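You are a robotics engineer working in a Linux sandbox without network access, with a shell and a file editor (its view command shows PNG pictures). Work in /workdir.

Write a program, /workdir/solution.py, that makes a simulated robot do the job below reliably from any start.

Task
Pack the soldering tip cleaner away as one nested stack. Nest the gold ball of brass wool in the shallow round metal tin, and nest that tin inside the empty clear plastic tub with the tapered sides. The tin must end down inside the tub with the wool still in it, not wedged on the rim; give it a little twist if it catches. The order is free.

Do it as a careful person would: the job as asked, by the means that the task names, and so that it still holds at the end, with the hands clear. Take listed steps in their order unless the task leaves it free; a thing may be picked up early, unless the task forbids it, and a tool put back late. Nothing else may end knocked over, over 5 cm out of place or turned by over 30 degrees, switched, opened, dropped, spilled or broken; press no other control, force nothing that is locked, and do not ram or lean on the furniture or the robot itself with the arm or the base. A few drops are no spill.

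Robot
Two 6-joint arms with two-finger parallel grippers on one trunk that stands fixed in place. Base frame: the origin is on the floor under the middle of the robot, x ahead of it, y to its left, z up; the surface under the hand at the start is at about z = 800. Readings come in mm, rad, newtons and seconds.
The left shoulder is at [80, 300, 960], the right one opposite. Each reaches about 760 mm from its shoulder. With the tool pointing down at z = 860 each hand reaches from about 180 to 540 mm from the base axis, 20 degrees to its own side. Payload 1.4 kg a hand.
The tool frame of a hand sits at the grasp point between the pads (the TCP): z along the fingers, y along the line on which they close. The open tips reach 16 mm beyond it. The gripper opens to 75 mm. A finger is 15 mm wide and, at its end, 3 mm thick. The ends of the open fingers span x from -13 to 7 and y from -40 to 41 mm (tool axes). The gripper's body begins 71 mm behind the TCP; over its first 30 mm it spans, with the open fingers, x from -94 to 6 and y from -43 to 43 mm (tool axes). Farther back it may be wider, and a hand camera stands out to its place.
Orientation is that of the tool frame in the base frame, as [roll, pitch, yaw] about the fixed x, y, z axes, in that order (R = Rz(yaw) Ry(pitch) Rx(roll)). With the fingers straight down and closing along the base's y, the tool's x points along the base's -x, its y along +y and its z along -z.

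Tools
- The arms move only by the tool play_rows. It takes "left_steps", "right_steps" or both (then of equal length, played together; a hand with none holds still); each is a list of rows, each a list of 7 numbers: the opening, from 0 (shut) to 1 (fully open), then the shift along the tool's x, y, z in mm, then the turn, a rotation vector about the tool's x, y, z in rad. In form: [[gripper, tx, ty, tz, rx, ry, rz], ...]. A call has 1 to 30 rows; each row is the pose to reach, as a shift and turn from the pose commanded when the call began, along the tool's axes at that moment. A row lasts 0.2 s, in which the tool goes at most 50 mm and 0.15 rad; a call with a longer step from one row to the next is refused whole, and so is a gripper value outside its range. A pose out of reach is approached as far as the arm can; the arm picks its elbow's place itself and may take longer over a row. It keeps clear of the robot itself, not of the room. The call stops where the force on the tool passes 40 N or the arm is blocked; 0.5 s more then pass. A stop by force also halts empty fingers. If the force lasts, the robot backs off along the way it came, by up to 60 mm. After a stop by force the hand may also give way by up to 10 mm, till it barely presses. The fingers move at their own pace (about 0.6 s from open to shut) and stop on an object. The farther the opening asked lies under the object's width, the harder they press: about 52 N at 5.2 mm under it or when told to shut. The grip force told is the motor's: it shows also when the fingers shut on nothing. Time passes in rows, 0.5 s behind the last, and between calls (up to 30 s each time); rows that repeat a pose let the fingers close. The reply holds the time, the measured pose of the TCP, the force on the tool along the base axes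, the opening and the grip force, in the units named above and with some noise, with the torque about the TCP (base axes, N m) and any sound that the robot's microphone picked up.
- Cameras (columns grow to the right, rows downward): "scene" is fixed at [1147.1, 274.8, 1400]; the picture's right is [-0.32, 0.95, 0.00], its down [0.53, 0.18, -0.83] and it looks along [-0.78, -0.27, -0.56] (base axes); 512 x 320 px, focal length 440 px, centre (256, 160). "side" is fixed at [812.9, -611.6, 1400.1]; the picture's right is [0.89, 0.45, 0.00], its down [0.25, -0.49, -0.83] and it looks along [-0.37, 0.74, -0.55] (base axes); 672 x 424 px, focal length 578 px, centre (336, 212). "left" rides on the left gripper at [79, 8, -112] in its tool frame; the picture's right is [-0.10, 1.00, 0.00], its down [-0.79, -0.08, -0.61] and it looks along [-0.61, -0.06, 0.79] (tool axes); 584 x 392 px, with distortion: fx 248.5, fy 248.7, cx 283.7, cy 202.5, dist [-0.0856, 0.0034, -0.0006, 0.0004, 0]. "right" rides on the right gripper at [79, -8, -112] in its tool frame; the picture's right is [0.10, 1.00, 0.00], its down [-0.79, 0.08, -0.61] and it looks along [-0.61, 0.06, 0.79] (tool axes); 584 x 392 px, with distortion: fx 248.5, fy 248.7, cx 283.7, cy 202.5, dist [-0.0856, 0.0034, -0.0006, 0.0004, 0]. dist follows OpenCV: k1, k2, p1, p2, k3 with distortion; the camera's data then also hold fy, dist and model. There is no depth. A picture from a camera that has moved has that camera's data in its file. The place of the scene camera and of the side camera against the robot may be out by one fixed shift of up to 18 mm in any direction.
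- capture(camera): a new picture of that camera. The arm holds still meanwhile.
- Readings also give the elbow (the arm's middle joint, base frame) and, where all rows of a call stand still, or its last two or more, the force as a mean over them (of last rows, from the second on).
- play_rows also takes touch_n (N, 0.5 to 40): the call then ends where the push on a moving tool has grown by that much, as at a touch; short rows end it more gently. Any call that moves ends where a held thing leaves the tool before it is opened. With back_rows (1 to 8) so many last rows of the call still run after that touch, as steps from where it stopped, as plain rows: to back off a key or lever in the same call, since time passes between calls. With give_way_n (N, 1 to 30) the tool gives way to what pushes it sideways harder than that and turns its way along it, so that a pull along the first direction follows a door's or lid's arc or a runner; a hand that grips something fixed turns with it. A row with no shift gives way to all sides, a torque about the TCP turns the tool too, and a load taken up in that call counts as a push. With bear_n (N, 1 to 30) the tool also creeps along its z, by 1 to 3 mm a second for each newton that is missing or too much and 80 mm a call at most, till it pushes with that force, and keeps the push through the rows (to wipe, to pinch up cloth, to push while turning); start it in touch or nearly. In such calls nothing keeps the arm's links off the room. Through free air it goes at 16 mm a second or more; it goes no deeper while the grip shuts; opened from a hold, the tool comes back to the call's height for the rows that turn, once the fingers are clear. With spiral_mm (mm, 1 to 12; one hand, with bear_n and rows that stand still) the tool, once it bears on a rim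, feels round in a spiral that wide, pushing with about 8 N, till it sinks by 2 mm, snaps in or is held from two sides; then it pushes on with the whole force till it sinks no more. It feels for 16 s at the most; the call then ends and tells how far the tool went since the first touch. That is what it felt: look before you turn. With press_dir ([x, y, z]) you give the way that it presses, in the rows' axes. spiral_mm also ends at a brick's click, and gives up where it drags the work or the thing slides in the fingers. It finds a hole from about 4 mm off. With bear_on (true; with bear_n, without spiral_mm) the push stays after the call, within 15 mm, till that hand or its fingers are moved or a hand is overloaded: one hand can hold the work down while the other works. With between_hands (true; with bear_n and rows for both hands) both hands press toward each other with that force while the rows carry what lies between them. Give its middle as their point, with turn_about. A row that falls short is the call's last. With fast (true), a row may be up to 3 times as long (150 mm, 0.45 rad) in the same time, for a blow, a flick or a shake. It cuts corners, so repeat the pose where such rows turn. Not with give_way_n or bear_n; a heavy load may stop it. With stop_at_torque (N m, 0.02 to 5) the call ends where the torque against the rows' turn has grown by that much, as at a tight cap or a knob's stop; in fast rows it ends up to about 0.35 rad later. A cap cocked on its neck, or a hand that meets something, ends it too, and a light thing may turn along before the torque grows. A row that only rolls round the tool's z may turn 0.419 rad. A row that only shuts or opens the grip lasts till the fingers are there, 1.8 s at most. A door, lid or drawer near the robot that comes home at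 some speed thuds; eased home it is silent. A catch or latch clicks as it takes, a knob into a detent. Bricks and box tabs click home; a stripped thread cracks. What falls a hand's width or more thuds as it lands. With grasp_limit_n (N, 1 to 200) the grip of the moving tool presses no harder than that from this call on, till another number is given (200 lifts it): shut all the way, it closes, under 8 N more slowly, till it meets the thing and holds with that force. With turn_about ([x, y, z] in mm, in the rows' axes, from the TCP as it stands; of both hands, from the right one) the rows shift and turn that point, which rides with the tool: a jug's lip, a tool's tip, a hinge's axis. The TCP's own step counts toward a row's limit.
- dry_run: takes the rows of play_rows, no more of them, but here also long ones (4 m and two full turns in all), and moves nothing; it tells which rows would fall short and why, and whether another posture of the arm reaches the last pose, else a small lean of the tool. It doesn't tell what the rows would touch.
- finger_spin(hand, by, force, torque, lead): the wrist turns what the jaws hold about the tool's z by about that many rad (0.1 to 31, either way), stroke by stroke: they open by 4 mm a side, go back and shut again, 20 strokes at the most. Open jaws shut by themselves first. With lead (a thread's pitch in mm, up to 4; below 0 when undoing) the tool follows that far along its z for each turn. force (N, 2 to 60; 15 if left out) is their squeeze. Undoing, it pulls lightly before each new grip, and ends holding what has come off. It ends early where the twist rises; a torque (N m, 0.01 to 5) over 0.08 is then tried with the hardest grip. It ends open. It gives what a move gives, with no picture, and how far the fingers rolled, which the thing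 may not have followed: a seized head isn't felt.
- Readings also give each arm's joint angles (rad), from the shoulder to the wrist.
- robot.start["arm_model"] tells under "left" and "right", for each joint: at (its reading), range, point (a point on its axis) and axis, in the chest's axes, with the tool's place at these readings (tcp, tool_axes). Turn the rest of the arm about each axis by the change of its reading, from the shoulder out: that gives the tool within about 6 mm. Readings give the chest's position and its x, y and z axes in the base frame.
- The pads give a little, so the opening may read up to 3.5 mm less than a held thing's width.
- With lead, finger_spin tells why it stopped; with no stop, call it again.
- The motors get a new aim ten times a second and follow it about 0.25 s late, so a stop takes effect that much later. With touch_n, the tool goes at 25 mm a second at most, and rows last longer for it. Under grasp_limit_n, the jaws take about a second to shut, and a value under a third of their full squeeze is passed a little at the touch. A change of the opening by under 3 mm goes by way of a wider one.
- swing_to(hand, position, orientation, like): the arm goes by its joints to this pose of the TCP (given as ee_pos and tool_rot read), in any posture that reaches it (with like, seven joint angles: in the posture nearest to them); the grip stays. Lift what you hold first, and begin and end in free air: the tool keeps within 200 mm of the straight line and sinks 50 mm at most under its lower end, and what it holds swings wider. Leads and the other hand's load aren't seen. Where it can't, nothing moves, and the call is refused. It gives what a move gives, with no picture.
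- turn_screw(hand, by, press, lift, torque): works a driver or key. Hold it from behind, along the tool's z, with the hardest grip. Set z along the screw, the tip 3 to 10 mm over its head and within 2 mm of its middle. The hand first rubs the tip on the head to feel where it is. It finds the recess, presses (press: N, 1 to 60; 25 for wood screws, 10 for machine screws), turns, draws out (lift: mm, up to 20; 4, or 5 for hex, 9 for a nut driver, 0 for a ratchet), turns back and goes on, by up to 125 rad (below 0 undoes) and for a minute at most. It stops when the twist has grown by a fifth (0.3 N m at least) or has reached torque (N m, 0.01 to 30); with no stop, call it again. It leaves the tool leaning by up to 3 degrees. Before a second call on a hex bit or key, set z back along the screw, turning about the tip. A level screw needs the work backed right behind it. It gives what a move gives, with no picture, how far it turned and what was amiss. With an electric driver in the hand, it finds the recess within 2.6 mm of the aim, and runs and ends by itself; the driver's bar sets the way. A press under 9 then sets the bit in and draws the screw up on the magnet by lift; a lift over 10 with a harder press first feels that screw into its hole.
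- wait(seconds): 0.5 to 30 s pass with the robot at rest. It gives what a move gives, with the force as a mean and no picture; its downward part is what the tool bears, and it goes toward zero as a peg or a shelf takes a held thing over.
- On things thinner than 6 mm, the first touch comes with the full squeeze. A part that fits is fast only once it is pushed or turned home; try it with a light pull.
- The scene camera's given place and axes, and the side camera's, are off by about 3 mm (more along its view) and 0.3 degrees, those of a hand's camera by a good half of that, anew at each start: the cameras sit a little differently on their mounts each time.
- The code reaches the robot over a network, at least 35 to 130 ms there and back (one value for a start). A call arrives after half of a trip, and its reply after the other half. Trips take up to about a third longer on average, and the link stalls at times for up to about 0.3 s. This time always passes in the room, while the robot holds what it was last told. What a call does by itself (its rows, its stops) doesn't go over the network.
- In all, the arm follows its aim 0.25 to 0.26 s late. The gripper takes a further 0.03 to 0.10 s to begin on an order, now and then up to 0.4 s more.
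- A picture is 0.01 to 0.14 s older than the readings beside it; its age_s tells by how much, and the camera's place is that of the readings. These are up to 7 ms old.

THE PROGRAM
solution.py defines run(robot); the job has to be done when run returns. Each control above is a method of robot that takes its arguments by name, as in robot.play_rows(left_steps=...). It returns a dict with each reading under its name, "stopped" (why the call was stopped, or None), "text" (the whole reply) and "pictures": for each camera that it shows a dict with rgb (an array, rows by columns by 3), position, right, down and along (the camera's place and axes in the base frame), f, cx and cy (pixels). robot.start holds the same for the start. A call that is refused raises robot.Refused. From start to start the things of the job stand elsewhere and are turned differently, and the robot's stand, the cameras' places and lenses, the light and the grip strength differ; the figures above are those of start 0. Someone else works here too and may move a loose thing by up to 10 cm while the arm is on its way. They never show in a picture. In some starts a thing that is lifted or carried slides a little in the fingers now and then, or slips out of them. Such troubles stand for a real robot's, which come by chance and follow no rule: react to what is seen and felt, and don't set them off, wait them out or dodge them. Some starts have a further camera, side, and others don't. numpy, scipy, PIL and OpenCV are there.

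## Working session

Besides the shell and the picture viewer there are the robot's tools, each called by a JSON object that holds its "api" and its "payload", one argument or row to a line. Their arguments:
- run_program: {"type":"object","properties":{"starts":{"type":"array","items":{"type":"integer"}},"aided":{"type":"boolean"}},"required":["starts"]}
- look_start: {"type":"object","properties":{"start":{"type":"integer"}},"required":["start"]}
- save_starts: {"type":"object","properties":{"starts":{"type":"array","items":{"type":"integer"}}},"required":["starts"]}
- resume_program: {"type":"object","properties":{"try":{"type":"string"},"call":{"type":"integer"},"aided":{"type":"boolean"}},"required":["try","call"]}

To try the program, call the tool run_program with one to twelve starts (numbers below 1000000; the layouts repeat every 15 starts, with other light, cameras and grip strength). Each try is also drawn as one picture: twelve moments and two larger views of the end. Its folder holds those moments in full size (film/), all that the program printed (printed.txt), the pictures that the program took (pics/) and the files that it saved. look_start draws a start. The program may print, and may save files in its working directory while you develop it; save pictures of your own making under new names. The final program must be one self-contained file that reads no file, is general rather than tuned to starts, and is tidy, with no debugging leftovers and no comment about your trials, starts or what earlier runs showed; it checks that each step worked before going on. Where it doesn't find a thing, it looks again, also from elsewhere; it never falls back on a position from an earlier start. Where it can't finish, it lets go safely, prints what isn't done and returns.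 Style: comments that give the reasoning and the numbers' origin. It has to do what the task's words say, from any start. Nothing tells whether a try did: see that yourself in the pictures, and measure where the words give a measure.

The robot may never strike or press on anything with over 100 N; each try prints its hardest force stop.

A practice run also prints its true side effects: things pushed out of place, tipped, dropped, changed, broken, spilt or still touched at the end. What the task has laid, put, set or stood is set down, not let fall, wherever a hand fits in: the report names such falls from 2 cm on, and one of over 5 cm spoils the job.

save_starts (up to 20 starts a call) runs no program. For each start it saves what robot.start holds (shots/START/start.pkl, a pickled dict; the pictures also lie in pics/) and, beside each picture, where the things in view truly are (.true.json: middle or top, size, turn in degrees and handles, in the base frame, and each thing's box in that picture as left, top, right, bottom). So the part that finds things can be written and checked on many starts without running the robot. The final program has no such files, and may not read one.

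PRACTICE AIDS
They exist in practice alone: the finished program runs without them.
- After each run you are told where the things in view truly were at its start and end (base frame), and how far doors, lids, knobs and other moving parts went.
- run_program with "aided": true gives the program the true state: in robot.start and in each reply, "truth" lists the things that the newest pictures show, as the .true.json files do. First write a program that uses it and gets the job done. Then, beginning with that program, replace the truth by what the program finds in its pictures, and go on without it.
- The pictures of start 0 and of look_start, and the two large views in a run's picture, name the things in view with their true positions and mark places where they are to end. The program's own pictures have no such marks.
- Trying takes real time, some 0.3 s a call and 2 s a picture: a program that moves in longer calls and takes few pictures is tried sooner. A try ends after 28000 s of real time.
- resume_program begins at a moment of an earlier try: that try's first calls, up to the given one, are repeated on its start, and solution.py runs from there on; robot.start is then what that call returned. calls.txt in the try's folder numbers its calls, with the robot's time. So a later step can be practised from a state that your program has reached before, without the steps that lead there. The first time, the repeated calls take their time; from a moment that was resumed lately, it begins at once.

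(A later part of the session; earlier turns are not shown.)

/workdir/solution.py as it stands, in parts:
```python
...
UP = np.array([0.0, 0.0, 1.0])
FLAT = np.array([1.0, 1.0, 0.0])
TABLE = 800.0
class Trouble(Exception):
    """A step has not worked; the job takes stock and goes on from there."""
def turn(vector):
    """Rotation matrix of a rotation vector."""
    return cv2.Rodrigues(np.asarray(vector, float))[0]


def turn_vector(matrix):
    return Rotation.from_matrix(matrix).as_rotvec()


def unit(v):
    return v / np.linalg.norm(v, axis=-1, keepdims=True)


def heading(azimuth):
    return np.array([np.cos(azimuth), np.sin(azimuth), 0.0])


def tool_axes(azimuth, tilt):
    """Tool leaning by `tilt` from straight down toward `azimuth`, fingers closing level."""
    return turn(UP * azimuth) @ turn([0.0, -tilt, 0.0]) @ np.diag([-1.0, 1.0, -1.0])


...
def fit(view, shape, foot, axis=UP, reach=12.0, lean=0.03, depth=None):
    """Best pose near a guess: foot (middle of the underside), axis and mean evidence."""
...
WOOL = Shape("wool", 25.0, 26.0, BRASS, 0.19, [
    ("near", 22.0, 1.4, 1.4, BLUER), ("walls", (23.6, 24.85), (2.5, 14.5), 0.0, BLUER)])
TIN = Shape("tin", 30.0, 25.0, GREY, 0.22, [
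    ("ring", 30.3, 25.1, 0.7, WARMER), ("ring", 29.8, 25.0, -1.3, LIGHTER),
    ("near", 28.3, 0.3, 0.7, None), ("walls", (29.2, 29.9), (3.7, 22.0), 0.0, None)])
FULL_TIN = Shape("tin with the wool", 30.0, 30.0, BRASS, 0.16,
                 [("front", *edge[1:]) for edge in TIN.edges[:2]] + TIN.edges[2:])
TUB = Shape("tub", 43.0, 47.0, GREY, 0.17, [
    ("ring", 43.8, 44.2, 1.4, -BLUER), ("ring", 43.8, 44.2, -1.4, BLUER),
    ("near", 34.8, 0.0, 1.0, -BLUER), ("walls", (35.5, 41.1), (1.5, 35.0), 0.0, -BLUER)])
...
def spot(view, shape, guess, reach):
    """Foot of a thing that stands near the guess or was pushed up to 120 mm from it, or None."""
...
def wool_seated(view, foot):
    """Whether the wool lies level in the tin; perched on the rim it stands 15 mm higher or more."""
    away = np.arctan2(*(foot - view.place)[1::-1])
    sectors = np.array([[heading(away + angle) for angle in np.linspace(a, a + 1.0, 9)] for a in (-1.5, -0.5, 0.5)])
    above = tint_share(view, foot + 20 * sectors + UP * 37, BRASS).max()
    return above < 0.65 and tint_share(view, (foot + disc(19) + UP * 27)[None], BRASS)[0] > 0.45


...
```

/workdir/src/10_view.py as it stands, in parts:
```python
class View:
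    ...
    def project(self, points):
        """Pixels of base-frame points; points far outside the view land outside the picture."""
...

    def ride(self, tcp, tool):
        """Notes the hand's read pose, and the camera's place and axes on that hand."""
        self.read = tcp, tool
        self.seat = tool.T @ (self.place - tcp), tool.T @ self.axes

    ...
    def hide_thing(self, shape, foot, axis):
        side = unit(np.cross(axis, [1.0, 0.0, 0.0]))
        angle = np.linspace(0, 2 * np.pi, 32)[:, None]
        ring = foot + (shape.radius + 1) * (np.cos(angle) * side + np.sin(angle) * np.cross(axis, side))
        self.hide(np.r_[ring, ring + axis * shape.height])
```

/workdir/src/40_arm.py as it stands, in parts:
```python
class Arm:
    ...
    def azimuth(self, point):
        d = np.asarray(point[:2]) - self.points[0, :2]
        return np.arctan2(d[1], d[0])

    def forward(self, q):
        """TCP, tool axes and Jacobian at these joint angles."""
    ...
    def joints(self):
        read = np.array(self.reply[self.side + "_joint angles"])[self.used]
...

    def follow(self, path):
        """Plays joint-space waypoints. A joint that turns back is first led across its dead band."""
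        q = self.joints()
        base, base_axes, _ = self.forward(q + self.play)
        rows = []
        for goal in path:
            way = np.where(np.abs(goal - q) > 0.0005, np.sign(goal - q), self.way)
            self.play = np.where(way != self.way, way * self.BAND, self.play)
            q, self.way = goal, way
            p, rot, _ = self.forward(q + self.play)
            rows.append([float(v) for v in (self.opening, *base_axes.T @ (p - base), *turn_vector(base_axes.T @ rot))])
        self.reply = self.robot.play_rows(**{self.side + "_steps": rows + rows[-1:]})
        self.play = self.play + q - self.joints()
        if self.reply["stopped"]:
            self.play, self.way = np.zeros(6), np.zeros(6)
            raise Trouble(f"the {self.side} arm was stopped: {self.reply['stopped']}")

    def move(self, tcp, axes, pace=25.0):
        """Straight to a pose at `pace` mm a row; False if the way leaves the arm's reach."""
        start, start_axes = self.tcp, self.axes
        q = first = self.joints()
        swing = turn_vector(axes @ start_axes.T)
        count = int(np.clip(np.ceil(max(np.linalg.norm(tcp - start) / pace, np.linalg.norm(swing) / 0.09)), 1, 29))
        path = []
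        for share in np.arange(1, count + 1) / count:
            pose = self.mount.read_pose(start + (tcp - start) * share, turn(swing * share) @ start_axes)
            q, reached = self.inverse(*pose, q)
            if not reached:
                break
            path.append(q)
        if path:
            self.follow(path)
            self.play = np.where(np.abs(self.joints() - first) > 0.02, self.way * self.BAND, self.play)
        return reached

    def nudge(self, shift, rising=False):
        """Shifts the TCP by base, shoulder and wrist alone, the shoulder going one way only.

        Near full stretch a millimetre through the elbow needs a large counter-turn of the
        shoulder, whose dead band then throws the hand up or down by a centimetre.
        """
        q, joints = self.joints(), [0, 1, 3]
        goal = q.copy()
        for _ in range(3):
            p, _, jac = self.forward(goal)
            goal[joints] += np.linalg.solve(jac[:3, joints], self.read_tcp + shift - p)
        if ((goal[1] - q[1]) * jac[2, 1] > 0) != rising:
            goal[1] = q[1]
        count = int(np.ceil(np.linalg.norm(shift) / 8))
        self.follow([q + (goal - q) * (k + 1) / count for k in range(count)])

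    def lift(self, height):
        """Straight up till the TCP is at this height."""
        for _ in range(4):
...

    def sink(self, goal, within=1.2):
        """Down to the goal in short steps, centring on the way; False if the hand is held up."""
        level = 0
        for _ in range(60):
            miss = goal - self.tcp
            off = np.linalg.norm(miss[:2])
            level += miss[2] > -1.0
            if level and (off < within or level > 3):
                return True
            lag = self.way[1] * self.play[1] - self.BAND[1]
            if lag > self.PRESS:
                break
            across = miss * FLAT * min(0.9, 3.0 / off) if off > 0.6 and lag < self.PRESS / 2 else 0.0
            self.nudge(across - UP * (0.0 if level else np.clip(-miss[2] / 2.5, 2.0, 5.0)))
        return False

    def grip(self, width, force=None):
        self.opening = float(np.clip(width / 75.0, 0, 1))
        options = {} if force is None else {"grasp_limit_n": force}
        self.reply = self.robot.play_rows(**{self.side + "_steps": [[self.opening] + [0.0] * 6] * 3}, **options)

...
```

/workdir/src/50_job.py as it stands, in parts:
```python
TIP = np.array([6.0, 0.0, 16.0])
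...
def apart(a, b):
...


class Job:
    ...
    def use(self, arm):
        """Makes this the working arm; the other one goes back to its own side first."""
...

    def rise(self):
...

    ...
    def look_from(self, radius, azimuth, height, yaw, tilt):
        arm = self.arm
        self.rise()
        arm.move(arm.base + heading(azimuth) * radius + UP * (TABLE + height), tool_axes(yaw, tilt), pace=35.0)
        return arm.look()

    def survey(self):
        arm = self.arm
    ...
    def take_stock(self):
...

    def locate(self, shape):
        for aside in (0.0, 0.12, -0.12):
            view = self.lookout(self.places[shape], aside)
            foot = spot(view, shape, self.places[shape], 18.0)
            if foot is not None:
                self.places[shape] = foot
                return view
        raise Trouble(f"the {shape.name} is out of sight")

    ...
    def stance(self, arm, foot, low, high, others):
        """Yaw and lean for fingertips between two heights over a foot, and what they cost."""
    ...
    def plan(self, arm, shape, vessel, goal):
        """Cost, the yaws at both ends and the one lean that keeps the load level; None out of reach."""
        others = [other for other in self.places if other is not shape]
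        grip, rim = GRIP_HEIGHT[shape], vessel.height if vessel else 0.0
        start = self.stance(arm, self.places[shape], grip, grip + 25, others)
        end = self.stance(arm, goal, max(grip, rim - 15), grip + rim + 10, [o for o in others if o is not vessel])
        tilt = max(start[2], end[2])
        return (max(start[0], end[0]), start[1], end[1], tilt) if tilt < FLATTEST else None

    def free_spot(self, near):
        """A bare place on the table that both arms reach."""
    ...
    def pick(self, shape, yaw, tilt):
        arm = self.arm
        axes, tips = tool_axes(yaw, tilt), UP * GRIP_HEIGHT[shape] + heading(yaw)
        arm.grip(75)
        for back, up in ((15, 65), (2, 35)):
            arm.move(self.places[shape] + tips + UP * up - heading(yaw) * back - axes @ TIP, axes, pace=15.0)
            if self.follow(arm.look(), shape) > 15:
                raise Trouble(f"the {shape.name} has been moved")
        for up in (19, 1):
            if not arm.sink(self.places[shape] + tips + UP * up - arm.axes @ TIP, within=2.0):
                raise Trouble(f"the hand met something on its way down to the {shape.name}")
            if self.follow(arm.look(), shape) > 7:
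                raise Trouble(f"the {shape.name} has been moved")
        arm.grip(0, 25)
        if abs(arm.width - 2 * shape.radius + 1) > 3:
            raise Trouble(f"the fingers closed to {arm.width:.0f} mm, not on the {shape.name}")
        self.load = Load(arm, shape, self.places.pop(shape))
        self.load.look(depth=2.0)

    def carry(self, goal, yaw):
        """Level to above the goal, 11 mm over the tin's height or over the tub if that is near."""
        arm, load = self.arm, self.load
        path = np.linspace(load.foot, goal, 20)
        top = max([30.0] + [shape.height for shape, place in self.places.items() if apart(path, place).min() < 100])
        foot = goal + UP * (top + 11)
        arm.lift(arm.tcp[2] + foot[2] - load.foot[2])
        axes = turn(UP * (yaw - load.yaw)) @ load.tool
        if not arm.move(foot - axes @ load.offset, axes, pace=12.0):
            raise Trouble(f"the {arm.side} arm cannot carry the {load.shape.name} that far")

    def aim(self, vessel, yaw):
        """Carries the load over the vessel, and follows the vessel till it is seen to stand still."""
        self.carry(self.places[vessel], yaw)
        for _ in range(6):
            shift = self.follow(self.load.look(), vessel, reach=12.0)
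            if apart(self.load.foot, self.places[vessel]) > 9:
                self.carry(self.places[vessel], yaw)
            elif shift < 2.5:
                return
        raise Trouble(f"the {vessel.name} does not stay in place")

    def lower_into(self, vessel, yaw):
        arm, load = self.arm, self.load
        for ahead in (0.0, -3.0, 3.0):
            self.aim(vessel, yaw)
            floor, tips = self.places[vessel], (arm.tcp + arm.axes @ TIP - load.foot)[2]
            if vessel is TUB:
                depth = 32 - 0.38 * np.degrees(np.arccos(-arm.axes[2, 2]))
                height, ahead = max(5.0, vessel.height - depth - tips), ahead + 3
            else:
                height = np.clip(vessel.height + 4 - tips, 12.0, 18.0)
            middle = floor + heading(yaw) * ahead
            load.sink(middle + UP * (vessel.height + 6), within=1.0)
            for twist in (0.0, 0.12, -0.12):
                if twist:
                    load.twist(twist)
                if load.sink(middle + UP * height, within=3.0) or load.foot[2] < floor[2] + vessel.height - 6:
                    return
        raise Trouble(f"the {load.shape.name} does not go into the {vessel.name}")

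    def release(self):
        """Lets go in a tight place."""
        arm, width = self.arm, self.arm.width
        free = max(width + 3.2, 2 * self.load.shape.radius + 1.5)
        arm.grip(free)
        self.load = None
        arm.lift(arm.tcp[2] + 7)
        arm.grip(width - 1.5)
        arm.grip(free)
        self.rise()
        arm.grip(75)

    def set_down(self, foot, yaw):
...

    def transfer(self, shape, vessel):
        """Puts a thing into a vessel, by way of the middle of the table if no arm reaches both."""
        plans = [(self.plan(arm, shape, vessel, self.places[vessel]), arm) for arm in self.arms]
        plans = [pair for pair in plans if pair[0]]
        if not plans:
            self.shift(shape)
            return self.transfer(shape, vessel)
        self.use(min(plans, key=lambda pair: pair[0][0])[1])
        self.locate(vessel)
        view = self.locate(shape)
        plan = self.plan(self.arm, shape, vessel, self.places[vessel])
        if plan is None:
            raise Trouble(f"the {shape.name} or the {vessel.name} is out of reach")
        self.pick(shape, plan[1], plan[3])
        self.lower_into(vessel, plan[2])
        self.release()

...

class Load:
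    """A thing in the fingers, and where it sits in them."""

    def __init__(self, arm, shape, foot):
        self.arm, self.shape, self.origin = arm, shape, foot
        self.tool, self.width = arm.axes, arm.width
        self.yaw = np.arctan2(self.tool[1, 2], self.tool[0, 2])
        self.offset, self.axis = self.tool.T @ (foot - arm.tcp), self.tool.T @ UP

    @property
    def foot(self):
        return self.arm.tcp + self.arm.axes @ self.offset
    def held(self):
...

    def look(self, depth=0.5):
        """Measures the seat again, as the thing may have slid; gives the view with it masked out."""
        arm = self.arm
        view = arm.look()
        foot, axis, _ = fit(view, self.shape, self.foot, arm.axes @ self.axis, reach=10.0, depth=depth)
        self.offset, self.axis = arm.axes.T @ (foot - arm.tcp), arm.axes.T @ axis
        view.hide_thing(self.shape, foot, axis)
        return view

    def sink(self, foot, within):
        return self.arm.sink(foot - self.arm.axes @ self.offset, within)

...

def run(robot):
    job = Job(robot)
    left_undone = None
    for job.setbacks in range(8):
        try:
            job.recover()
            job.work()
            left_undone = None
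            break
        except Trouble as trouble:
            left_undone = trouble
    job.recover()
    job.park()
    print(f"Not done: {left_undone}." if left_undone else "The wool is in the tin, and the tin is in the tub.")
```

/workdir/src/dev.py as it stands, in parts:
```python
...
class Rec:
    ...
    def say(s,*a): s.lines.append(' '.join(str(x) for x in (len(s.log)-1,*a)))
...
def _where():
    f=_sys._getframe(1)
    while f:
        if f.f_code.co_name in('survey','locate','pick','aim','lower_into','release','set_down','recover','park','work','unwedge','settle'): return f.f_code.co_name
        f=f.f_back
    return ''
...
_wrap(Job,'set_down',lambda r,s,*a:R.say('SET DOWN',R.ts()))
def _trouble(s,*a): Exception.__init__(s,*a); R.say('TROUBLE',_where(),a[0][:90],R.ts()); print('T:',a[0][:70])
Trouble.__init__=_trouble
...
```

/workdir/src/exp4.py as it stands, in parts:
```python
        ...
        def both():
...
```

```bash
cd /workdir && rm -rf src_old2 && cp -r src src_old2 && python3 - <<'E'
import re
p='src/40_arm.py'; s=open(p).read()
a=s.index('    def follow(self, path):'); b=s.index('    def move(self')
s=s[:a]+'''    def follow(self, path):
        """Plays joint-space waypoints. A joint that turns back is first led across its dead band."""
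        q = self.joints()
        aims = [q + self.play]
        for goal in path:
            way = np.where(np.abs(goal - q) > 0.0005, np.sign(goal - q), self.way)
            self.play = np.where(way != self.way, way * self.BAND, self.play)
            q, self.way = goal, way
            step = self.forward(q)[2] @ (q + self.play - aims[-1])
            parts = int(max(np.linalg.norm(step[:3]) / 45, np.linalg.norm(step[3:]) / 0.13)) + 1
            aims += list(np.linspace(aims[-1], q + self.play, parts + 1)[1:])
        (base, base_axes, _), *poses = map(self.forward, aims)
        rows = [[float(v) for v in (self.opening, *base_axes.T @ (tcp - base), *turn_vector(base_axes.T @ axes))]
                for tcp, axes, _ in poses]
        self.reply = self.robot.play_rows(**{self.side + "_steps": rows + rows[-1:]})
        self.play = self.play + q - self.joints()
        if self.reply["stopped"]:
            self.play, self.way = np.zeros(6), np.zeros(6)
            raise Trouble(f"the {self.side} arm was stopped: {self.reply['stopped']}")

'''+s[b:]
s=s.replace("np.linalg.norm(swing) / 0.09)), 1, 29))","np.linalg.norm(swing) / 0.09)), 1, 24))")
a=s.index('    def sink(self'); b=s.index('    def grip(self')
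s=s[:a]+'''    def sink(self, goal, within=1.2):
        """Down to the goal in short steps, centring on the way; False if the hand is held up."""
        level, ways = 0, np.array([heading(self.azimuth(goal) + angle) for angle in (0, np.pi / 2)])
        for _ in range(60):
            miss = goal - self.tcp
            off = ways @ miss
            level += miss[2] > -1.0
            if level and (np.linalg.norm(off) < within or level > 4):
                return True
            lag = self.way[1] * self.play[1] - self.BAND[1]
            if lag > self.PRESS:
                break
            across = np.clip(0.9 * off, -3, 3) * (np.abs(off) > 0.8) * (lag < self.PRESS / 2)
            self.nudge(across @ ways - UP * (0.0 if level else np.clip(-miss[2] / 2.5, 2.0, 5.0)))
        return False

'''+s[b:]
s=s.replace("count = int(np.ceil(np.linalg.norm(shift) / 8))","count = min(int(np.linalg.norm(shift) / 8) + 1, 24)")
open(p,'w').write(s)

p='src/50_job.py'; s=open(p).read()
s=s.replace('''        return arm.look()

    def survey''','''        return self.look()

    def look(self):
        return self.load.look() if self.load else self.arm.look()

    def survey''')
a=s.index('    def follow(self'); b=s.index('    def locate(self')
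s=s[:a]+'''    def follow(self, shape):
        """Brings a thing's place up to date; gives its shift, endless if the hand had to step back for it."""
        foot = spot(self.look(), shape, self.places[shape], 11.0)
        if foot is None:
            self.locate(shape)
            return np.inf
        shift = apart(foot, self.places[shape])
        self.places[shape] = foot
        return shift

'''+s[b:]
s=s.replace("self.follow(arm.look(), shape)","self.follow(shape)")
s=s.replace("grip + rim + 10, [o","grip + rim + 22, [o")
s=s.replace('''        self.load.look(depth=2.0)
''','''        self.load.measure(arm.look(), self.load.foot, 10.0, 2.0)
''')
a=s.index('    def carry(self'); b=s.index('    def release(self')
s=s[:a]+'''    def carry(self, goal, yaw):
        """Level to above the goal, 22 mm over the tin's height or over the tub if that is near."""
        arm, load = self.arm, self.load
        path = np.linspace(load.foot, goal, 20)
        top = max([26.0] + [shape.height for shape, place in self.places.items() if apart(path, place).min() < 100])
        foot = goal + UP * (top + 22)
        arm.lift(arm.tcp[2] + foot[2] - load.foot[2])
        axes = turn(UP * (yaw - load.yaw)) @ load.tool
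        if not arm.move(foot - axes @ load.offset, axes, pace=12.0):
            raise Trouble(f"the {arm.side} arm cannot carry the {load.shape.name} that far")

    def aim(self, vessel, yaw, ahead):
        """Brings the load to 7 mm over the vessel's rim, where a last look must find the vessel unmoved."""
        load, centred = self.load, False
        self.carry(self.places[vessel], yaw)
        for _ in range(8):
            shift = self.follow(vessel)
            goal = self.places[vessel] + heading(yaw) * ahead + UP * (vessel.height + 7)
            if apart(load.foot, goal) > 15 or load.foot[2] < goal[2] - 6 and apart(load.foot, goal) > 4:
                centred = False
                self.carry(self.places[vessel], yaw)
            elif centred and shift < 2.5:
                return load.sink(goal, within=1.2)
            else:
                centred = load.sink(goal, within=2.0)
        raise Trouble(f"the {load.shape.name} does not come to rest over the {vessel.name}")

    def lower_into(self, vessel, yaw):
        arm, load = self.arm, self.load
        for ahead in np.array([0.0, -3.5, 3.5]) + 3.0 * (vessel is TUB):
            self.aim(vessel, yaw, ahead)
            floor, tips = self.places[vessel] + heading(yaw) * ahead, (arm.tcp + arm.axes @ TIP - load.foot)[2]
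            if vessel is TUB:
                depth = 32 - 0.38 * np.degrees(np.arccos(-arm.axes[2, 2]))
                height, twists = max(5.0, vessel.height - depth - tips), (0.0, 0.12, -0.12)
            else:
                height, twists = np.clip(vessel.height + 4 - tips, 12.0, 18.0), (0.0,)
            for twist in twists:
                if twist:
                    load.twist(twist)
                if load.sink(floor + UP * height, within=3.0) or load.foot[2] < floor[2] + vessel.height - 6:
                    return
        raise Trouble(f"the {load.shape.name} does not go into the {vessel.name}")

'''+s[b:]
a=s.index('    def transfer(self'); b=s.index('class Load:')
s=s[:a]+'''    def fetch(self, shape, vessel, spot=None):
        """Picks a thing up with the arm that best reaches both it and the vessel, or else the spot.

        Gives the yaw for the far end, or None if neither arm can do it.
        """
        def plan(arm):
            return self.plan(arm, shape, vessel, self.places[vessel] if vessel else spot)

        for arm in sorted(filter(plan, self.arms), key=plan):
            self.use(arm)
            for thing in filter(None, (vessel, shape)):
                self.locate(thing)
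            if plan(arm):
                _, yaw, far_yaw, tilt = plan(arm)
                self.pick(shape, yaw, tilt)
                return far_yaw
        return None

    def transfer(self, shape, vessel):
        """Puts a thing into a vessel, by way of the middle of the table if no arm reaches both."""
        yaw = self.fetch(shape, vessel)
        if yaw is None:
            halfway = self.free_spot(self.places[shape])
            yaw = self.fetch(shape, None, halfway)
            if yaw is not None:
                self.set_down(halfway, yaw)
                yaw = self.fetch(shape, vessel)
        if yaw is None:
            raise Trouble(f"the {shape.name} or the {vessel.name} is out of reach")
        self.lower_into(vessel, yaw)
        self.release()

    def unwedge(self):
        """Takes a wool that is stuck aslant in the tin's mouth out again and stands it on the table."""
        tin, clear = self.places[FULL_TIN], self.free_spot(self.places[FULL_TIN])
        self.use(min(self.arms, key=lambda arm: apart(tin, arm.base) - 30 * (arm is self.arm)))
        self.locate(FULL_TIN)
        arm = self.arm
        _, yaw, tilt = self.stance(arm, self.places[FULL_TIN], 28.0, 70.0, set(self.places) - {FULL_TIN})
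        axes, tips = tool_axes(yaw, tilt), self.places[FULL_TIN] + UP * 28 + heading(yaw) * 4
        arm.move(tips + UP * 50 - axes @ TIP, axes, pace=15.0)
        arm.sink(tips - arm.axes @ TIP)
        arm.grip(45, 25)
        if arm.width < 46.5:
            raise Trouble("the fingers do not get hold of the wedged wool")
        self.load = Load(arm, WOOL, self.places[FULL_TIN] + UP * 4)
        self.load.origin = clear
        self.set_down(clear, yaw + arm.azimuth(clear) - arm.azimuth(tin))

    def recover(self):
        """Leaves the hand empty and clear of the table; a load goes back where it came from."""
        load = self.load
        if load and load.held():
            taken = any(apart(load.origin, place) < shape.radius + 45 for shape, place in self.places.items())
            self.set_down(self.free_spot(load.origin) if taken else load.origin, load.yaw)
        self.let_go()

    def let_go(self):
        """Opens the hand, after lowering what it still holds till that stands on something."""
        if self.load and self.load.held():
            self.load.sink(self.load.foot * FLAT + UP * TABLE, within=10.0)
        self.load = None
        if self.arm:
            self.arm.grip(75)
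            self.rise()

    def work(self):
        """Does whatever is still to do; raises Trouble unless the stack is seen to be complete."""
        self.take_stock()
        if WOOL in self.places:
            self.transfer(WOOL, TIN)
            self.places[FULL_TIN] = self.places.pop(TIN)
        if not wool_seated(self.locate(FULL_TIN), self.places[FULL_TIN]):
            self.unwedge()
            raise Trouble("the wool did not go down into the tin")
        if apart(self.places[FULL_TIN], self.places[TUB]) > 30:
            self.transfer(FULL_TIN, TUB)
        view = self.locate(TUB)
        tub = self.places[TUB]
        tin = spot(view, FULL_TIN, tub + UP * 3.5, 10.0)
        if tin is None or apart(tin, tub) > 10 or tin[2] - tub[2] > 10 or not wool_seated(view, tin):
            raise Trouble("the tin is not down in the tub with the wool in it")


'''+s[b:]
a=s.index('    def look(self, depth=0.5):'); b=s.index('    def sink(self, foot, within):')
s=s[:a]+'''    def face(self, view):
        """The wool's speckled front in the picture: its pixel, and the pixels to a millimetre downward."""
        point = self.foot + UP * (self.shape.height - 5) + unit((view.place - self.foot) * FLAT) * 22
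        pixel = view.project(point)
        return np.round(pixel).astype(int), view.project(point - UP) - pixel

    def measure(self, view, foot, reach, depth):
        """Fits the seat to the outline, and keeps the face's look to tell later slides by."""
        arm = self.arm
        foot, axis, _ = fit(view, self.shape, foot, arm.axes @ self.axis, reach=reach, depth=depth)
        self.offset, self.axis = arm.axes.T @ (foot - arm.tcp), arm.axes.T @ axis
        self.pixel = self.face(view)[0]
        self.patch = view.patch(self.pixel, 30, 11)

    def look(self):
        """Gives a view with the load masked out, and measures the seat again if the load has slid."""
        arm = self.arm
        view = arm.look()
        if not self.held():
            raise Trouble(f"the {self.shape.name} has slipped out of the fingers")
        if self.patch is not None:
            match = cv2.matchTemplate(view.patch(self.pixel, 30 + 25, 11 + 25), self.patch, cv2.TM_CCOEFF_NORMED)
            _, worth, _, corner = cv2.minMaxLoc(match)
            down = self.face(view)[1]
            slide = (np.array(corner) - 25) @ down / (down @ down)
            if worth < 0.45:
                self.measure(view, self.foot, 10.0, 0.5)
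            elif abs(slide) > 1:
                self.measure(view, self.foot - UP * slide, 2.0, 0.5)
        view.hide_thing(self.shape, self.foot, arm.axes @ self.axis)
        return view

'''+s[b:]
s=s.replace('''self.tool.T @ UP

''','''self.tool.T @ UP
        self.pixel = self.patch = None

''')
a=s.index('def run(robot):')
s=s[:a]+'''def attempt(robot, *steps):
    """Runs the steps in turn; gives the trouble that ended them, or None."""
    try:
        for step in steps:
            step()
    except (Trouble, robot.Refused) as trouble:
        return trouble
    return None


def run(robot):
    job = Job(robot)
    for job.setbacks in range(8):
        trouble = attempt(robot, job.work)
        if trouble is None:
            break
        if attempt(robot, job.recover):
            attempt(robot, job.let_go)
    attempt(robot, job.let_go, job.park)
    print(f"Not done: {trouble}." if trouble else "The wool is in the tin, and the tin is in the tub.")
'''
open(p,'w').write(s)

p='src/10_view.py'; s=open(p).read()
s=s.replace('''

    def ride(self''','''
    def patch(self, pixel, wide, high):
        """The picture's log brightness within so many columns and rows of a pixel."""
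        grey = np.log(self.rgb.astype(np.float32).mean(2) + 10)
        return cv2.getRectSubPix(cv2.GaussianBlur(grey, (0, 0), 0.7), (2 * wide + 1, 2 * high + 1), pixel.tolist())

    def ride(self''')
open(p,'w').write(s)

p='src/dev.py'; s=open(p).read()
s=s.replace("'unwedge','settle')","'unwedge','let_go')")
s=s.replace("def _trouble(","""_mt=cv2.matchTemplate
def _match(*a):
    m=_mt(*a); _,w,_,c=cv2.minMaxLoc(m); R.say('   match %.2f'%w,np.array(c)-25); return m
cv2.matchTemplate=_match
def _trouble(""")
open(p,'w').write(s)
E
cat mk.sh; ./mk.sh dev; python3 -m pyflakes solution.py 2>/dev/null | head
```

```text
#!/bin/bash
cd /workdir; cat src/[0-9]*.py > solution.py; for a in "$@"; do cat src/$a.py >> solution.py; done; python3 -c "import ast;ast.parse(open('solution.py').read())"
```

{"api": "run_program", "payload": {
  "starts": [0,1,2,4,5,6],
  "aided": true
}}

```text
start 0: the program ran to its end; ended at 871 s after 676 calls; force stops 1, the hardest at 40 N; side effects: none; picture: runs/018_start0/film.png
truly, at the start (base frame, mm): brass wool middle [623.0, -120.0, 813.0], turned -136.0 degrees; tip cleaner tin middle [630.0, 0.0, 812.0], turned -90.0 degrees; plastic tub middle [642.0, 123.0, 824.0], turned -137.0 degrees; rechargeable battery middle [508.0, 326.0, 828.0], turned -15.0 degrees; rechargeable battery middle [510.0, 348.0, 828.0], turned -38.0 degrees; cross-head terminal screw middle [523.0, -256.0, 828.0], turned to 0.0 degrees (shut 0.0, open 340.0); rechargeable battery middle [511.0, 369.0, 828.0], turned -61.0 degrees; cleaning brush middle [515.0, -380.0, 817.0], turned -78.0 degrees; stripped wire middle [531.0, -257.0, 817.0], turned -7.0 degrees; rechargeable battery middle [513.0, 391.0, 828.0], turned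 -84.0 degrees; terminal block middle [525.0, -240.0, 813.0], turned -97.0 degrees; battery rack middle [512.0, 380.0, 808.0], turned -94.0 degrees; slotted terminal screw middle [527.0, -224.0, 828.0], turned to 0.0 degrees (shut 0.0, open 340.0); repair form pad middle [529.0, 226.0, 803.0], turned -97.0 degrees; rechargeable battery middle [514.0, 412.0, 828.0], turned -107.0 degrees; stripped wire middle [535.0, -225.0, 817.0], turned -7.0 degrees
truly, at the end (base frame, mm): brass wool middle [639.0, 126.0, 821.0], turned -119.0 degrees; tip cleaner tin middle [639.0, 126.0, 816.0], turned -81.0 degrees; plastic tub middle [639.0, 124.0, 824.0], turned -137.0 degrees; rechargeable battery middle [508.0, 326.0, 828.0], turned -15.0 degrees; rechargeable battery middle [510.0, 348.0, 828.0], turned -38.0 degrees; cross-head terminal screw middle [523.0, -256.0, 828.0], turned to 0.0 degrees (shut 0.0, open 340.0); rechargeable battery middle [511.0, 369.0, 828.0], turned -61.0 degrees; cleaning brush middle [515.0, -380.0, 817.0], turned -78.0 degrees; rechargeable battery middle [513.0, 391.0, 828.0], turned -84.0 degrees; slotted terminal screw middle [527.0, -224.0, 828.0], turned to 0.0 degrees (shut 0.0, open 340.0); stripped wire middle [531.0, -257.0, 817.0], turned -7.0 degrees; terminal block middle [525.0, -240.0, 813.0], turned -97.0 degrees; battery rack middle [512.0, 380.0, 808.0], turned -94.0 degrees; rechargeable battery middle [514.0, 412.0, 828.0], turned -107.0 degrees; stripped wire middle [535.0, -225.0, 817.0], turned -7.0 degrees; repair form pad middle [529.0, 226.0, 803.0], turned -97.0 degrees
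truly, parts that move: cross-head terminal screw turns from 0 (shut) to 340 (open) degrees: 0 at the start, 0 to 0 on the way, 0 at the end; slotted terminal screw turns from 0 (shut) to 340 (open) degrees: 0 at the start, 0 to 0 on the way, 0 at the end; pouch zip slides from 0 (shut) to 110 (open) mm: 0 at the start, 0 to 0 on the way, 0 at the end; tool pouch lid turns from 0 (shut) to 160 (open) degrees: -0 at the start, -0 to -0 on the way, -0 at the end; bit case lid turns from 0 (shut) to 150 (open) degrees: -0 at the start, -0 to -0 on the way, -0 at the end; bit case latch turns from 0 (shut) to 75 (open) degrees: 0 at the start, 0 to 0 on the way, 0 at the end
T: the right arm cannot carry the wool that far
T: the right arm cannot carry the wool that far
T: the right arm cannot carry the wool that far
T: the wool does not come to rest over the tin
T: the wool does not come to rest over the tin
T: the right arm was stopped: stopped in row 3 (right hand): the force on
The wool is in the tin, and the tin is in the tub.

start 1: the program ran to its end; ended at 487 s after 315 calls; force stops 0; side effects: none; picture: runs/018_start1/film.png
truly, at the start (base frame, mm): brass wool middle [650.0, -60.0, 813.0], turned -90.0 degrees; tip cleaner tin middle [612.0, 38.0, 812.0], turned 103.0 degrees; plastic tub middle [642.0, 173.0, 824.0], turned -137.0 degrees; cleaning brush middle [515.0, -330.0, 817.0], turned -78.0 degrees; rechargeable battery middle [508.0, 376.0, 828.0], turned -15.0 degrees; repair form pad middle [529.0, 276.0, 803.0], turned -97.0 degrees; rechargeable battery middle [510.0, 398.0, 828.0], turned -38.0 degrees; rechargeable battery middle [511.0, 419.0, 828.0], turned -61.0 degrees; terminal block middle [525.0, -190.0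, 813.0], turned -97.0 degrees; slotted terminal screw middle [527.0, -174.0, 828.0], turned to 0.0 degrees (shut 0.0, open 340.0); battery rack middle [512.0, 430.0, 808.0], turned -94.0 degrees; rechargeable battery middle [513.0, 441.0, 828.0], turned -84.0 degrees; rechargeable battery middle [514.0, 462.0, 828.0], turned -107.0 degrees; lid middle [610.0, -300.0, 847.0], turned -120.0 degrees; flux jar middle [610.0, -300.0, 825.0], turned -120.0 degrees; rechargeable battery middle [516.0, 484.0, 828.0], turned -130.0 degrees
truly, at the end (base frame, mm): brass wool middle [646.0, 173.0, 821.0], turned -52.0 degrees; tip cleaner tin middle [647.0, 173.0, 816.0], turned 120.0 degrees; plastic tub middle [648.0, 173.0, 824.0], turned -137.0 degrees; cleaning brush middle [515.0, -330.0, 817.0], turned -78.0 degrees; rechargeable battery middle [508.0, 376.0, 828.0], turned -15.0 degrees; cross-head terminal screw middle [523.0, -206.0, 828.0], turned to 0.0 degrees (shut 0.0, open 340.0); rechargeable battery middle [510.0, 398.0, 828.0], turned -38.0 degrees; repair form pad middle [529.0, 276.0, 803.0], turned -97.0 degrees; rechargeable battery middle [511.0, 419.0, 828.0], turned -61.0 degrees; slotted terminal screw middle [527.0, -174.0, 828.0], turned to 0.0 degrees (shut 0.0, open 340.0); terminal block middle [525.0, -190.0, 813.0], turned -97.0 degrees; rechargeable battery middle [513.0, 441.0, 828.0], turned -84.0 degrees; battery rack middle [512.0, 430.0, 808.0], turned -94.0 degrees; lid middle [610.0, -300.0, 847.0], turned -120.0 degrees; rechargeable battery middle [514.0, 462.0, 828.0], turned -107.0 degrees; flux jar middle [610.0, -300.0, 825.0], turned -120.0 degrees
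truly, parts that move: slotted terminal screw turns from 0 (shut) to 340 (open) degrees: 0 at the start, 0 to 0 on the way, 0 at the end; cross-head terminal screw turns from 0 (shut) to 340 (open) degrees: 0 at the start, 0 to 0 on the way, 0 at the end; pouch zip slides from 0 (shut) to 110 (open) mm: 0 at the start, 0 to 0 on the way, 0 at the end; tool pouch lid turns from 0 (shut) to 160 (open) degrees: -0 at the start, -0 to -0 on the way, -0 at the end; bit case latch turns from 0 (shut) to 75 (open) degrees: 0 at the start, 0 to 0 on the way, 0 at the end; bit case lid turns from 0 (shut) to 150 (open) degrees: -0 at the start, -0 to -0 on the way, -0 at the end
T: the wool has been moved
T: the tin is not down in the tub with the wool in it
T: the wool is out of sight
T: the wool is out of sight
T: the wool is out of sight
T: the wool is out of sight
T: the wool is out of sight
T: the wool is out of sight
Not done: the wool is out of sight.

start 2: the program ran to its end; ended at 155 s after 120 calls; force stops 0; side effects: none; picture: runs/018_start2/film.png
truly, at the start (base frame, mm): brass wool middle [687.0, -185.0, 813.0], turned 178.0 degrees; tip cleaner tin middle [630.0, -50.0, 812.0], turned -90.0 degrees; plastic tub middle [642.0, 73.0, 824.0], turned -137.0 degrees; rechargeable battery middle [510.0, 298.0, 828.0], turned -38.0 degrees; rechargeable battery middle [508.0, 276.0, 828.0], turned -15.0 degrees; rechargeable battery middle [511.0, 319.0, 828.0], turned -61.0 degrees; rechargeable battery middle [513.0, 341.0, 828.0], turned -84.0 degrees; cross-head terminal screw middle [523.0, -306.0, 828.0], turned to 0.0 degrees (shut 0.0, open 340.0); battery rack middle [512.0, 330.0, 808.0], turned -94.0 degrees; slotted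 terminal screw middle [527.0, -274.0, 828.0], turned to 0.0 degrees (shut 0.0, open 340.0); rechargeable battery middle [514.0, 362.0, 828.0], turned -107.0 degrees; terminal block middle [525.0, -290.0, 813.0], turned -97.0 degrees; rechargeable battery middle [516.0, 384.0, 828.0], turned -130.0 degrees; cleaning brush middle [515.0, -430.0, 817.0], turned -78.0 degrees; repair form pad middle [529.0, 176.0, 803.0], turned -97.0 degrees; radio board middle [535.0, -165.0, 809.0], turned -114.0 degrees
truly, at the end (base frame, mm): brass wool middle [639.0, 75.0, 821.0], turned -163.0 degrees; tip cleaner tin middle [639.0, 75.0, 816.0], turned -78.0 degrees; plastic tub middle [642.0, 73.0, 824.0], turned -134.0 degrees; rechargeable battery middle [510.0, 298.0, 828.0], turned -38.0 degrees; rechargeable battery middle [508.0, 276.0, 828.0], turned -15.0 degrees; rechargeable battery middle [511.0, 319.0, 828.0], turned -61.0 degrees; cross-head terminal screw middle [523.0, -306.0, 828.0], turned to 0.0 degrees (shut 0.0, open 340.0); rechargeable battery middle [513.0, 341.0, 828.0], turned -84.0 degrees; slotted terminal screw middle [527.0, -274.0, 828.0], turned to 0.0 degrees (shut 0.0, open 340.0); rechargeable battery middle [514.0, 362.0, 828.0], turned -107.0 degrees; battery rack middle [512.0, 330.0, 808.0], turned -94.0 degrees; terminal block middle [525.0, -290.0, 813.0], turned -97.0 degrees; rechargeable battery middle [516.0, 384.0, 828.0], turned -130.0 degrees; cleaning brush middle [515.0, -430.0, 817.0], turned -78.0 degrees; repair form pad middle [529.0, 176.0, 803.0], turned -97.0 degrees; radio board middle [535.0, -165.0, 809.0], turned -114.0 degrees
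truly, parts that move: cross-head terminal screw turns from 0 (shut) to 340 (open) degrees: 0 at the start, 0 to 0 on the way, 0 at the end; slotted terminal screw turns from 0 (shut) to 340 (open) degrees: 0 at the start, 0 to 0 on the way, 0 at the end; pouch zip slides from 0 (shut) to 110 (open) mm: 0 at the start, 0 to 0 on the way, 0 at the end; tool pouch lid turns from 0 (shut) to 160 (open) degrees: -0 at the start, -0 to -0 on the way, -0 at the end; bit case latch turns from 0 (shut) to 75 (open) degrees: 0 at the start, 0 to 0 on the way, 0 at the end; bit case lid turns from 0 (shut) to 150 (open) degrees: -0 at the start, -0 to -0 on the way, -0 at the end
The wool is in the tin, and the tin is in the tub.

start 4: the program ran to its end; ended at 507 s after 314 calls; force stops 0; side effects: parts tub was pushed out of place; parts tub is still touched; picture: runs/018_start4/film.png
truly, at the start (base frame, mm): brass wool middle [681.0, -78.0, 813.0], turned -85.0 degrees; tip cleaner tin middle [630.0, 50.0, 812.0], turned -90.0 degrees; plastic tub middle [642.0, 173.0, 824.0], turned -137.0 degrees; cleaning brush middle [515.0, -330.0, 817.0], turned -78.0 degrees; rechargeable battery middle [508.0, 376.0, 828.0], turned -15.0 degrees; rechargeable battery middle [510.0, 398.0, 828.0], turned -38.0 degrees; repair form pad middle [529.0, 276.0, 803.0], turned -97.0 degrees; cross-head terminal screw middle [523.0, -206.0, 828.0], turned to 0.0 degrees (shut 0.0, open 340.0); rechargeable battery middle [511.0, 419.0, 828.0], turned -61.0 degrees; terminal block middle [525.0, -190.0, 813.0], turned -97.0 degrees; slotted terminal screw middle [527.0, -174.0, 828.0], turned to 0.0 degrees (shut 0.0, open 340.0); battery rack middle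 [512.0, 430.0, 808.0], turned -94.0 degrees; rechargeable battery middle [513.0, 441.0, 828.0], turned -84.0 degrees; rechargeable battery middle [514.0, 462.0, 828.0], turned -107.0 degrees; lid middle [610.0, -300.0, 847.0], turned -120.0 degrees; flux jar middle [610.0, -300.0, 825.0], turned -120.0 degrees
truly, at the end (base frame, mm): brass wool middle [387.0, 300.0, 917.0], turned -46.0 degrees; tip cleaner tin middle [386.0, 300.0, 913.0], turned -70.0 degrees; plastic tub middle [389.0, 300.0, 920.0], turned -125.0 degrees; cleaning brush middle [515.0, -330.0, 817.0], turned -78.0 degrees; rechargeable battery middle [508.0, 376.0, 828.0], turned -15.0 degrees; rechargeable battery middle [510.0, 398.0, 828.0], turned -38.0 degrees; repair form pad middle [529.0, 276.0, 803.0], turned -97.0 degrees; rechargeable battery middle [511.0, 419.0, 828.0], turned -61.0 degrees; slotted terminal screw middle [527.0, -174.0, 828.0], turned to 0.0 degrees (shut 0.0, open 340.0); terminal block middle [525.0, -190.0, 813.0], turned -97.0 degrees; rechargeable battery middle [513.0, 441.0, 828.0], turned -84.0 degrees; battery rack middle [512.0, 430.0, 808.0], turned -94.0 degrees; lid middle [610.0, -300.0, 847.0], turned -120.0 degrees; rechargeable battery middle [514.0, 462.0, 828.0], turned -107.0 degrees; flux jar middle [610.0, -300.0, 825.0], turned -120.0 degrees; rechargeable battery middle [516.0, 484.0, 828.0], turned -130.0 degrees
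truly, parts that move: cross-head terminal screw turns from 0 (shut) to 340 (open) degrees: 0 at the start, 0 to 0 on the way, 0 at the end; slotted terminal screw turns from 0 (shut) to 340 (open) degrees: 0 at the start, 0 to 0 on the way, 0 at the end; pouch zip slides from 0 (shut) to 110 (open) mm: 0 at the start, 0 to 0 on the way, 0 at the end; tool pouch lid turns from 0 (shut) to 160 (open) degrees: -0 at the start, -0 to -0 on the way, -0 at the end; bit case latch turns from 0 (shut) to 75 (open) degrees: 0 at the start, 0 to 0 on the way, 0 at the end; bit case lid turns from 0 (shut) to 150 (open) degrees: -0 at the start, -0 to -0 on the way, -0 at the end
T: the tub is out of sight
T: the wool is out of sight
T: the wool is out of sight
T: the wool or the tin is out of reach
T: the wool is out of sight
T: the tin is out of sight
T: the wool or the tin is out of reach
T: the wool is out of sight
Not done: the wool is out of sight.

start 5: the program ran to its end; ended at 463 s after 269 calls; force stops 0; side effects: brass wool tipped; picture: runs/018_start5/film.png
truly, at the start (base frame, mm): brass wool middle [663.0, -47.0, 813.0], turned 5.0 degrees; tip cleaner tin middle [572.0, 135.0, 812.0], turned 83.0 degrees; plastic tub middle [692.0, 173.0, 824.0], turned -137.0 degrees; cleaning brush middle [565.0, -330.0, 817.0], turned -78.0 degrees; rechargeable battery middle [558.0, 376.0, 828.0], turned -15.0 degrees; rechargeable battery middle [560.0, 398.0, 828.0], turned -38.0 degrees; repair form pad middle [579.0, 276.0, 803.0], turned -97.0 degrees; rechargeable battery middle [561.0, 419.0, 828.0], turned -61.0 degrees; terminal block middle [575.0, -190.0, 813.0], turned -97.0 degrees; battery rack middle [562.0, 430.0,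 808.0], turned -94.0 degrees; rechargeable battery middle [563.0, 441.0, 828.0], turned -84.0 degrees; rechargeable battery middle [564.0, 462.0, 828.0], turned -107.0 degrees; rechargeable battery middle [566.0, 484.0, 828.0], turned -130.0 degrees; lid middle [660.0, -300.0, 847.0], turned -120.0 degrees; flux jar middle [660.0, -300.0, 825.0], turned -120.0 degrees; kitchen scale middle [608.0, -520.0, 809.0], turned 0.0 degrees
truly, at the end (base frame, mm): brass wool middle [512.0, 47.0, 813.0], turned -87.0 degrees; tip cleaner tin middle [573.0, 131.0, 812.0], turned 66.0 degrees; plastic tub middle [692.0, 173.0, 824.0], turned -137.0 degrees; cleaning brush middle [565.0, -330.0, 817.0], turned -78.0 degrees; rechargeable battery middle [558.0, 376.0, 828.0], turned -15.0 degrees; rechargeable battery middle [560.0, 398.0, 828.0], turned -38.0 degrees; rechargeable battery middle [561.0, 419.0, 828.0], turned -61.0 degrees; repair form pad middle [579.0, 276.0, 803.0], turned -97.0 degrees; terminal block middle [575.0, -190.0, 813.0], turned -97.0 degrees; rechargeable battery middle [563.0, 441.0, 828.0], turned -84.0 degrees; battery rack middle [562.0, 430.0, 808.0], turned -94.0 degrees; rechargeable battery middle [564.0, 462.0, 828.0], turned -107.0 degrees; lid middle [660.0, -300.0, 847.0], turned -120.0 degrees; rechargeable battery middle [566.0, 484.0, 828.0], turned -130.0 degrees; flux jar middle [660.0, -300.0, 825.0], turned -120.0 degrees; kitchen scale middle [608.0, -520.0, 809.0], turned 0.0 degrees
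truly, parts that move: slotted terminal screw turns from 0 (shut) to 340 (open) degrees: 0 at the start, 0 to 0 on the way, 0 at the end; cross-head terminal screw turns from 0 (shut) to 340 (open) degrees: 0 at the start, 0 to 0 on the way, 0 at the end; pouch zip slides from 0 (shut) to 110 (open) mm: 0 at the start, 0 to 0 on the way, 0 at the end; tool pouch lid turns from 0 (shut) to 160 (open) degrees: -0 at the start, -0 to -0 on the way, -0 at the end
T: the tin with the wool is out of sight
T: the wool is out of sight
T: the wool is out of sight
T: the wool is out of sight
T: the wool is out of sight
T: the wool is out of sight
T: the wool is out of sight
T: the wool is out of sight
Not done: the wool is out of sight.

start 6: the program ran to its end; ended at 146 s after 126 calls; force stops 0; side effects: none; picture: runs/018_start6/film.png
truly, at the start (base frame, mm): brass wool middle [663.0, -119.0, 813.0], turned 1.0 degrees; tip cleaner tin middle [670.0, 5.0, 812.0], turned 94.0 degrees; plastic tub middle [692.0, 123.0, 824.0], turned -137.0 degrees; rechargeable battery middle [558.0, 326.0, 828.0], turned -15.0 degrees; rechargeable battery middle [560.0, 348.0, 828.0], turned -38.0 degrees; rechargeable battery middle [561.0, 369.0, 828.0], turned -61.0 degrees; cross-head terminal screw middle [573.0, -256.0, 828.0], turned to 0.0 degrees (shut 0.0, open 340.0); cleaning brush middle [565.0, -380.0, 817.0], turned -78.0 degrees; rechargeable battery middle [563.0, 391.0, 828.0], turned -84.0 degrees; battery rack middle [562.0, 380.0, 808.0], turned -94.0 degrees; terminal block middle [575.0, -240.0, 813.0], turned -97.0 degrees; slotted terminal screw middle [577.0, -224.0, 828.0], turned to 0.0 degrees (shut 0.0, open 340.0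); rechargeable battery middle [564.0, 412.0, 828.0], turned -107.0 degrees; repair form pad middle [579.0, 226.0, 803.0], turned -97.0 degrees; lid middle [660.0, -350.0, 847.0], turned -120.0 degrees; flux jar middle [660.0, -350.0, 825.0], turned -120.0 degrees
truly, at the end (base frame, mm): brass wool middle [690.0, 124.0, 821.0], turned 17.0 degrees; tip cleaner tin middle [690.0, 123.0, 816.0], turned 104.0 degrees; plastic tub middle [692.0, 123.0, 824.0], turned -137.0 degrees; rechargeable battery middle [558.0, 326.0, 828.0], turned -15.0 degrees; rechargeable battery middle [560.0, 348.0, 828.0], turned -38.0 degrees; rechargeable battery middle [561.0, 369.0, 828.0], turned -61.0 degrees; cross-head terminal screw middle [573.0, -256.0, 828.0], turned to 0.0 degrees (shut 0.0, open 340.0); rechargeable battery middle [563.0, 391.0, 828.0], turned -84.0 degrees; cleaning brush middle [565.0, -380.0, 817.0], turned -78.0 degrees; battery rack middle [562.0, 380.0, 808.0], turned -94.0 degrees; slotted terminal screw middle [577.0, -224.0, 828.0], turned to 0.0 degrees (shut 0.0, open 340.0); rechargeable battery middle [564.0, 412.0, 828.0], turned -107.0 degrees; terminal block middle [575.0, -240.0, 813.0], turned -97.0 degrees; repair form pad middle [579.0, 226.0, 803.0], turned -97.0 degrees; rechargeable battery middle [566.0, 434.0, 828.0], turned -130.0 degrees; lid middle [660.0, -350.0, 847.0], turned -120.0 degrees
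truly, parts that move: cross-head terminal screw turns from 0 (shut) to 340 (open) degrees: 0 at the start, 0 to 0 on the way, 0 at the end; slotted terminal screw turns from 0 (shut) to 340 (open) degrees: 0 at the start, 0 to 0 on the way, 0 at the end; pouch zip slides from 0 (shut) to 110 (open) mm: 0 at the start, 0 to 0 on the way, 0 at the end; bit case latch turns from 0 (shut) to 75 (open) degrees: 0 at the start, 0 to 0 on the way, 0 at the end; bit case lid turns from 0 (shut) to 150 (open) degrees: -0 at the start, -0 to -0 on the way, -0 at the end
The wool is in the tin, and the tin is in the tub.
```

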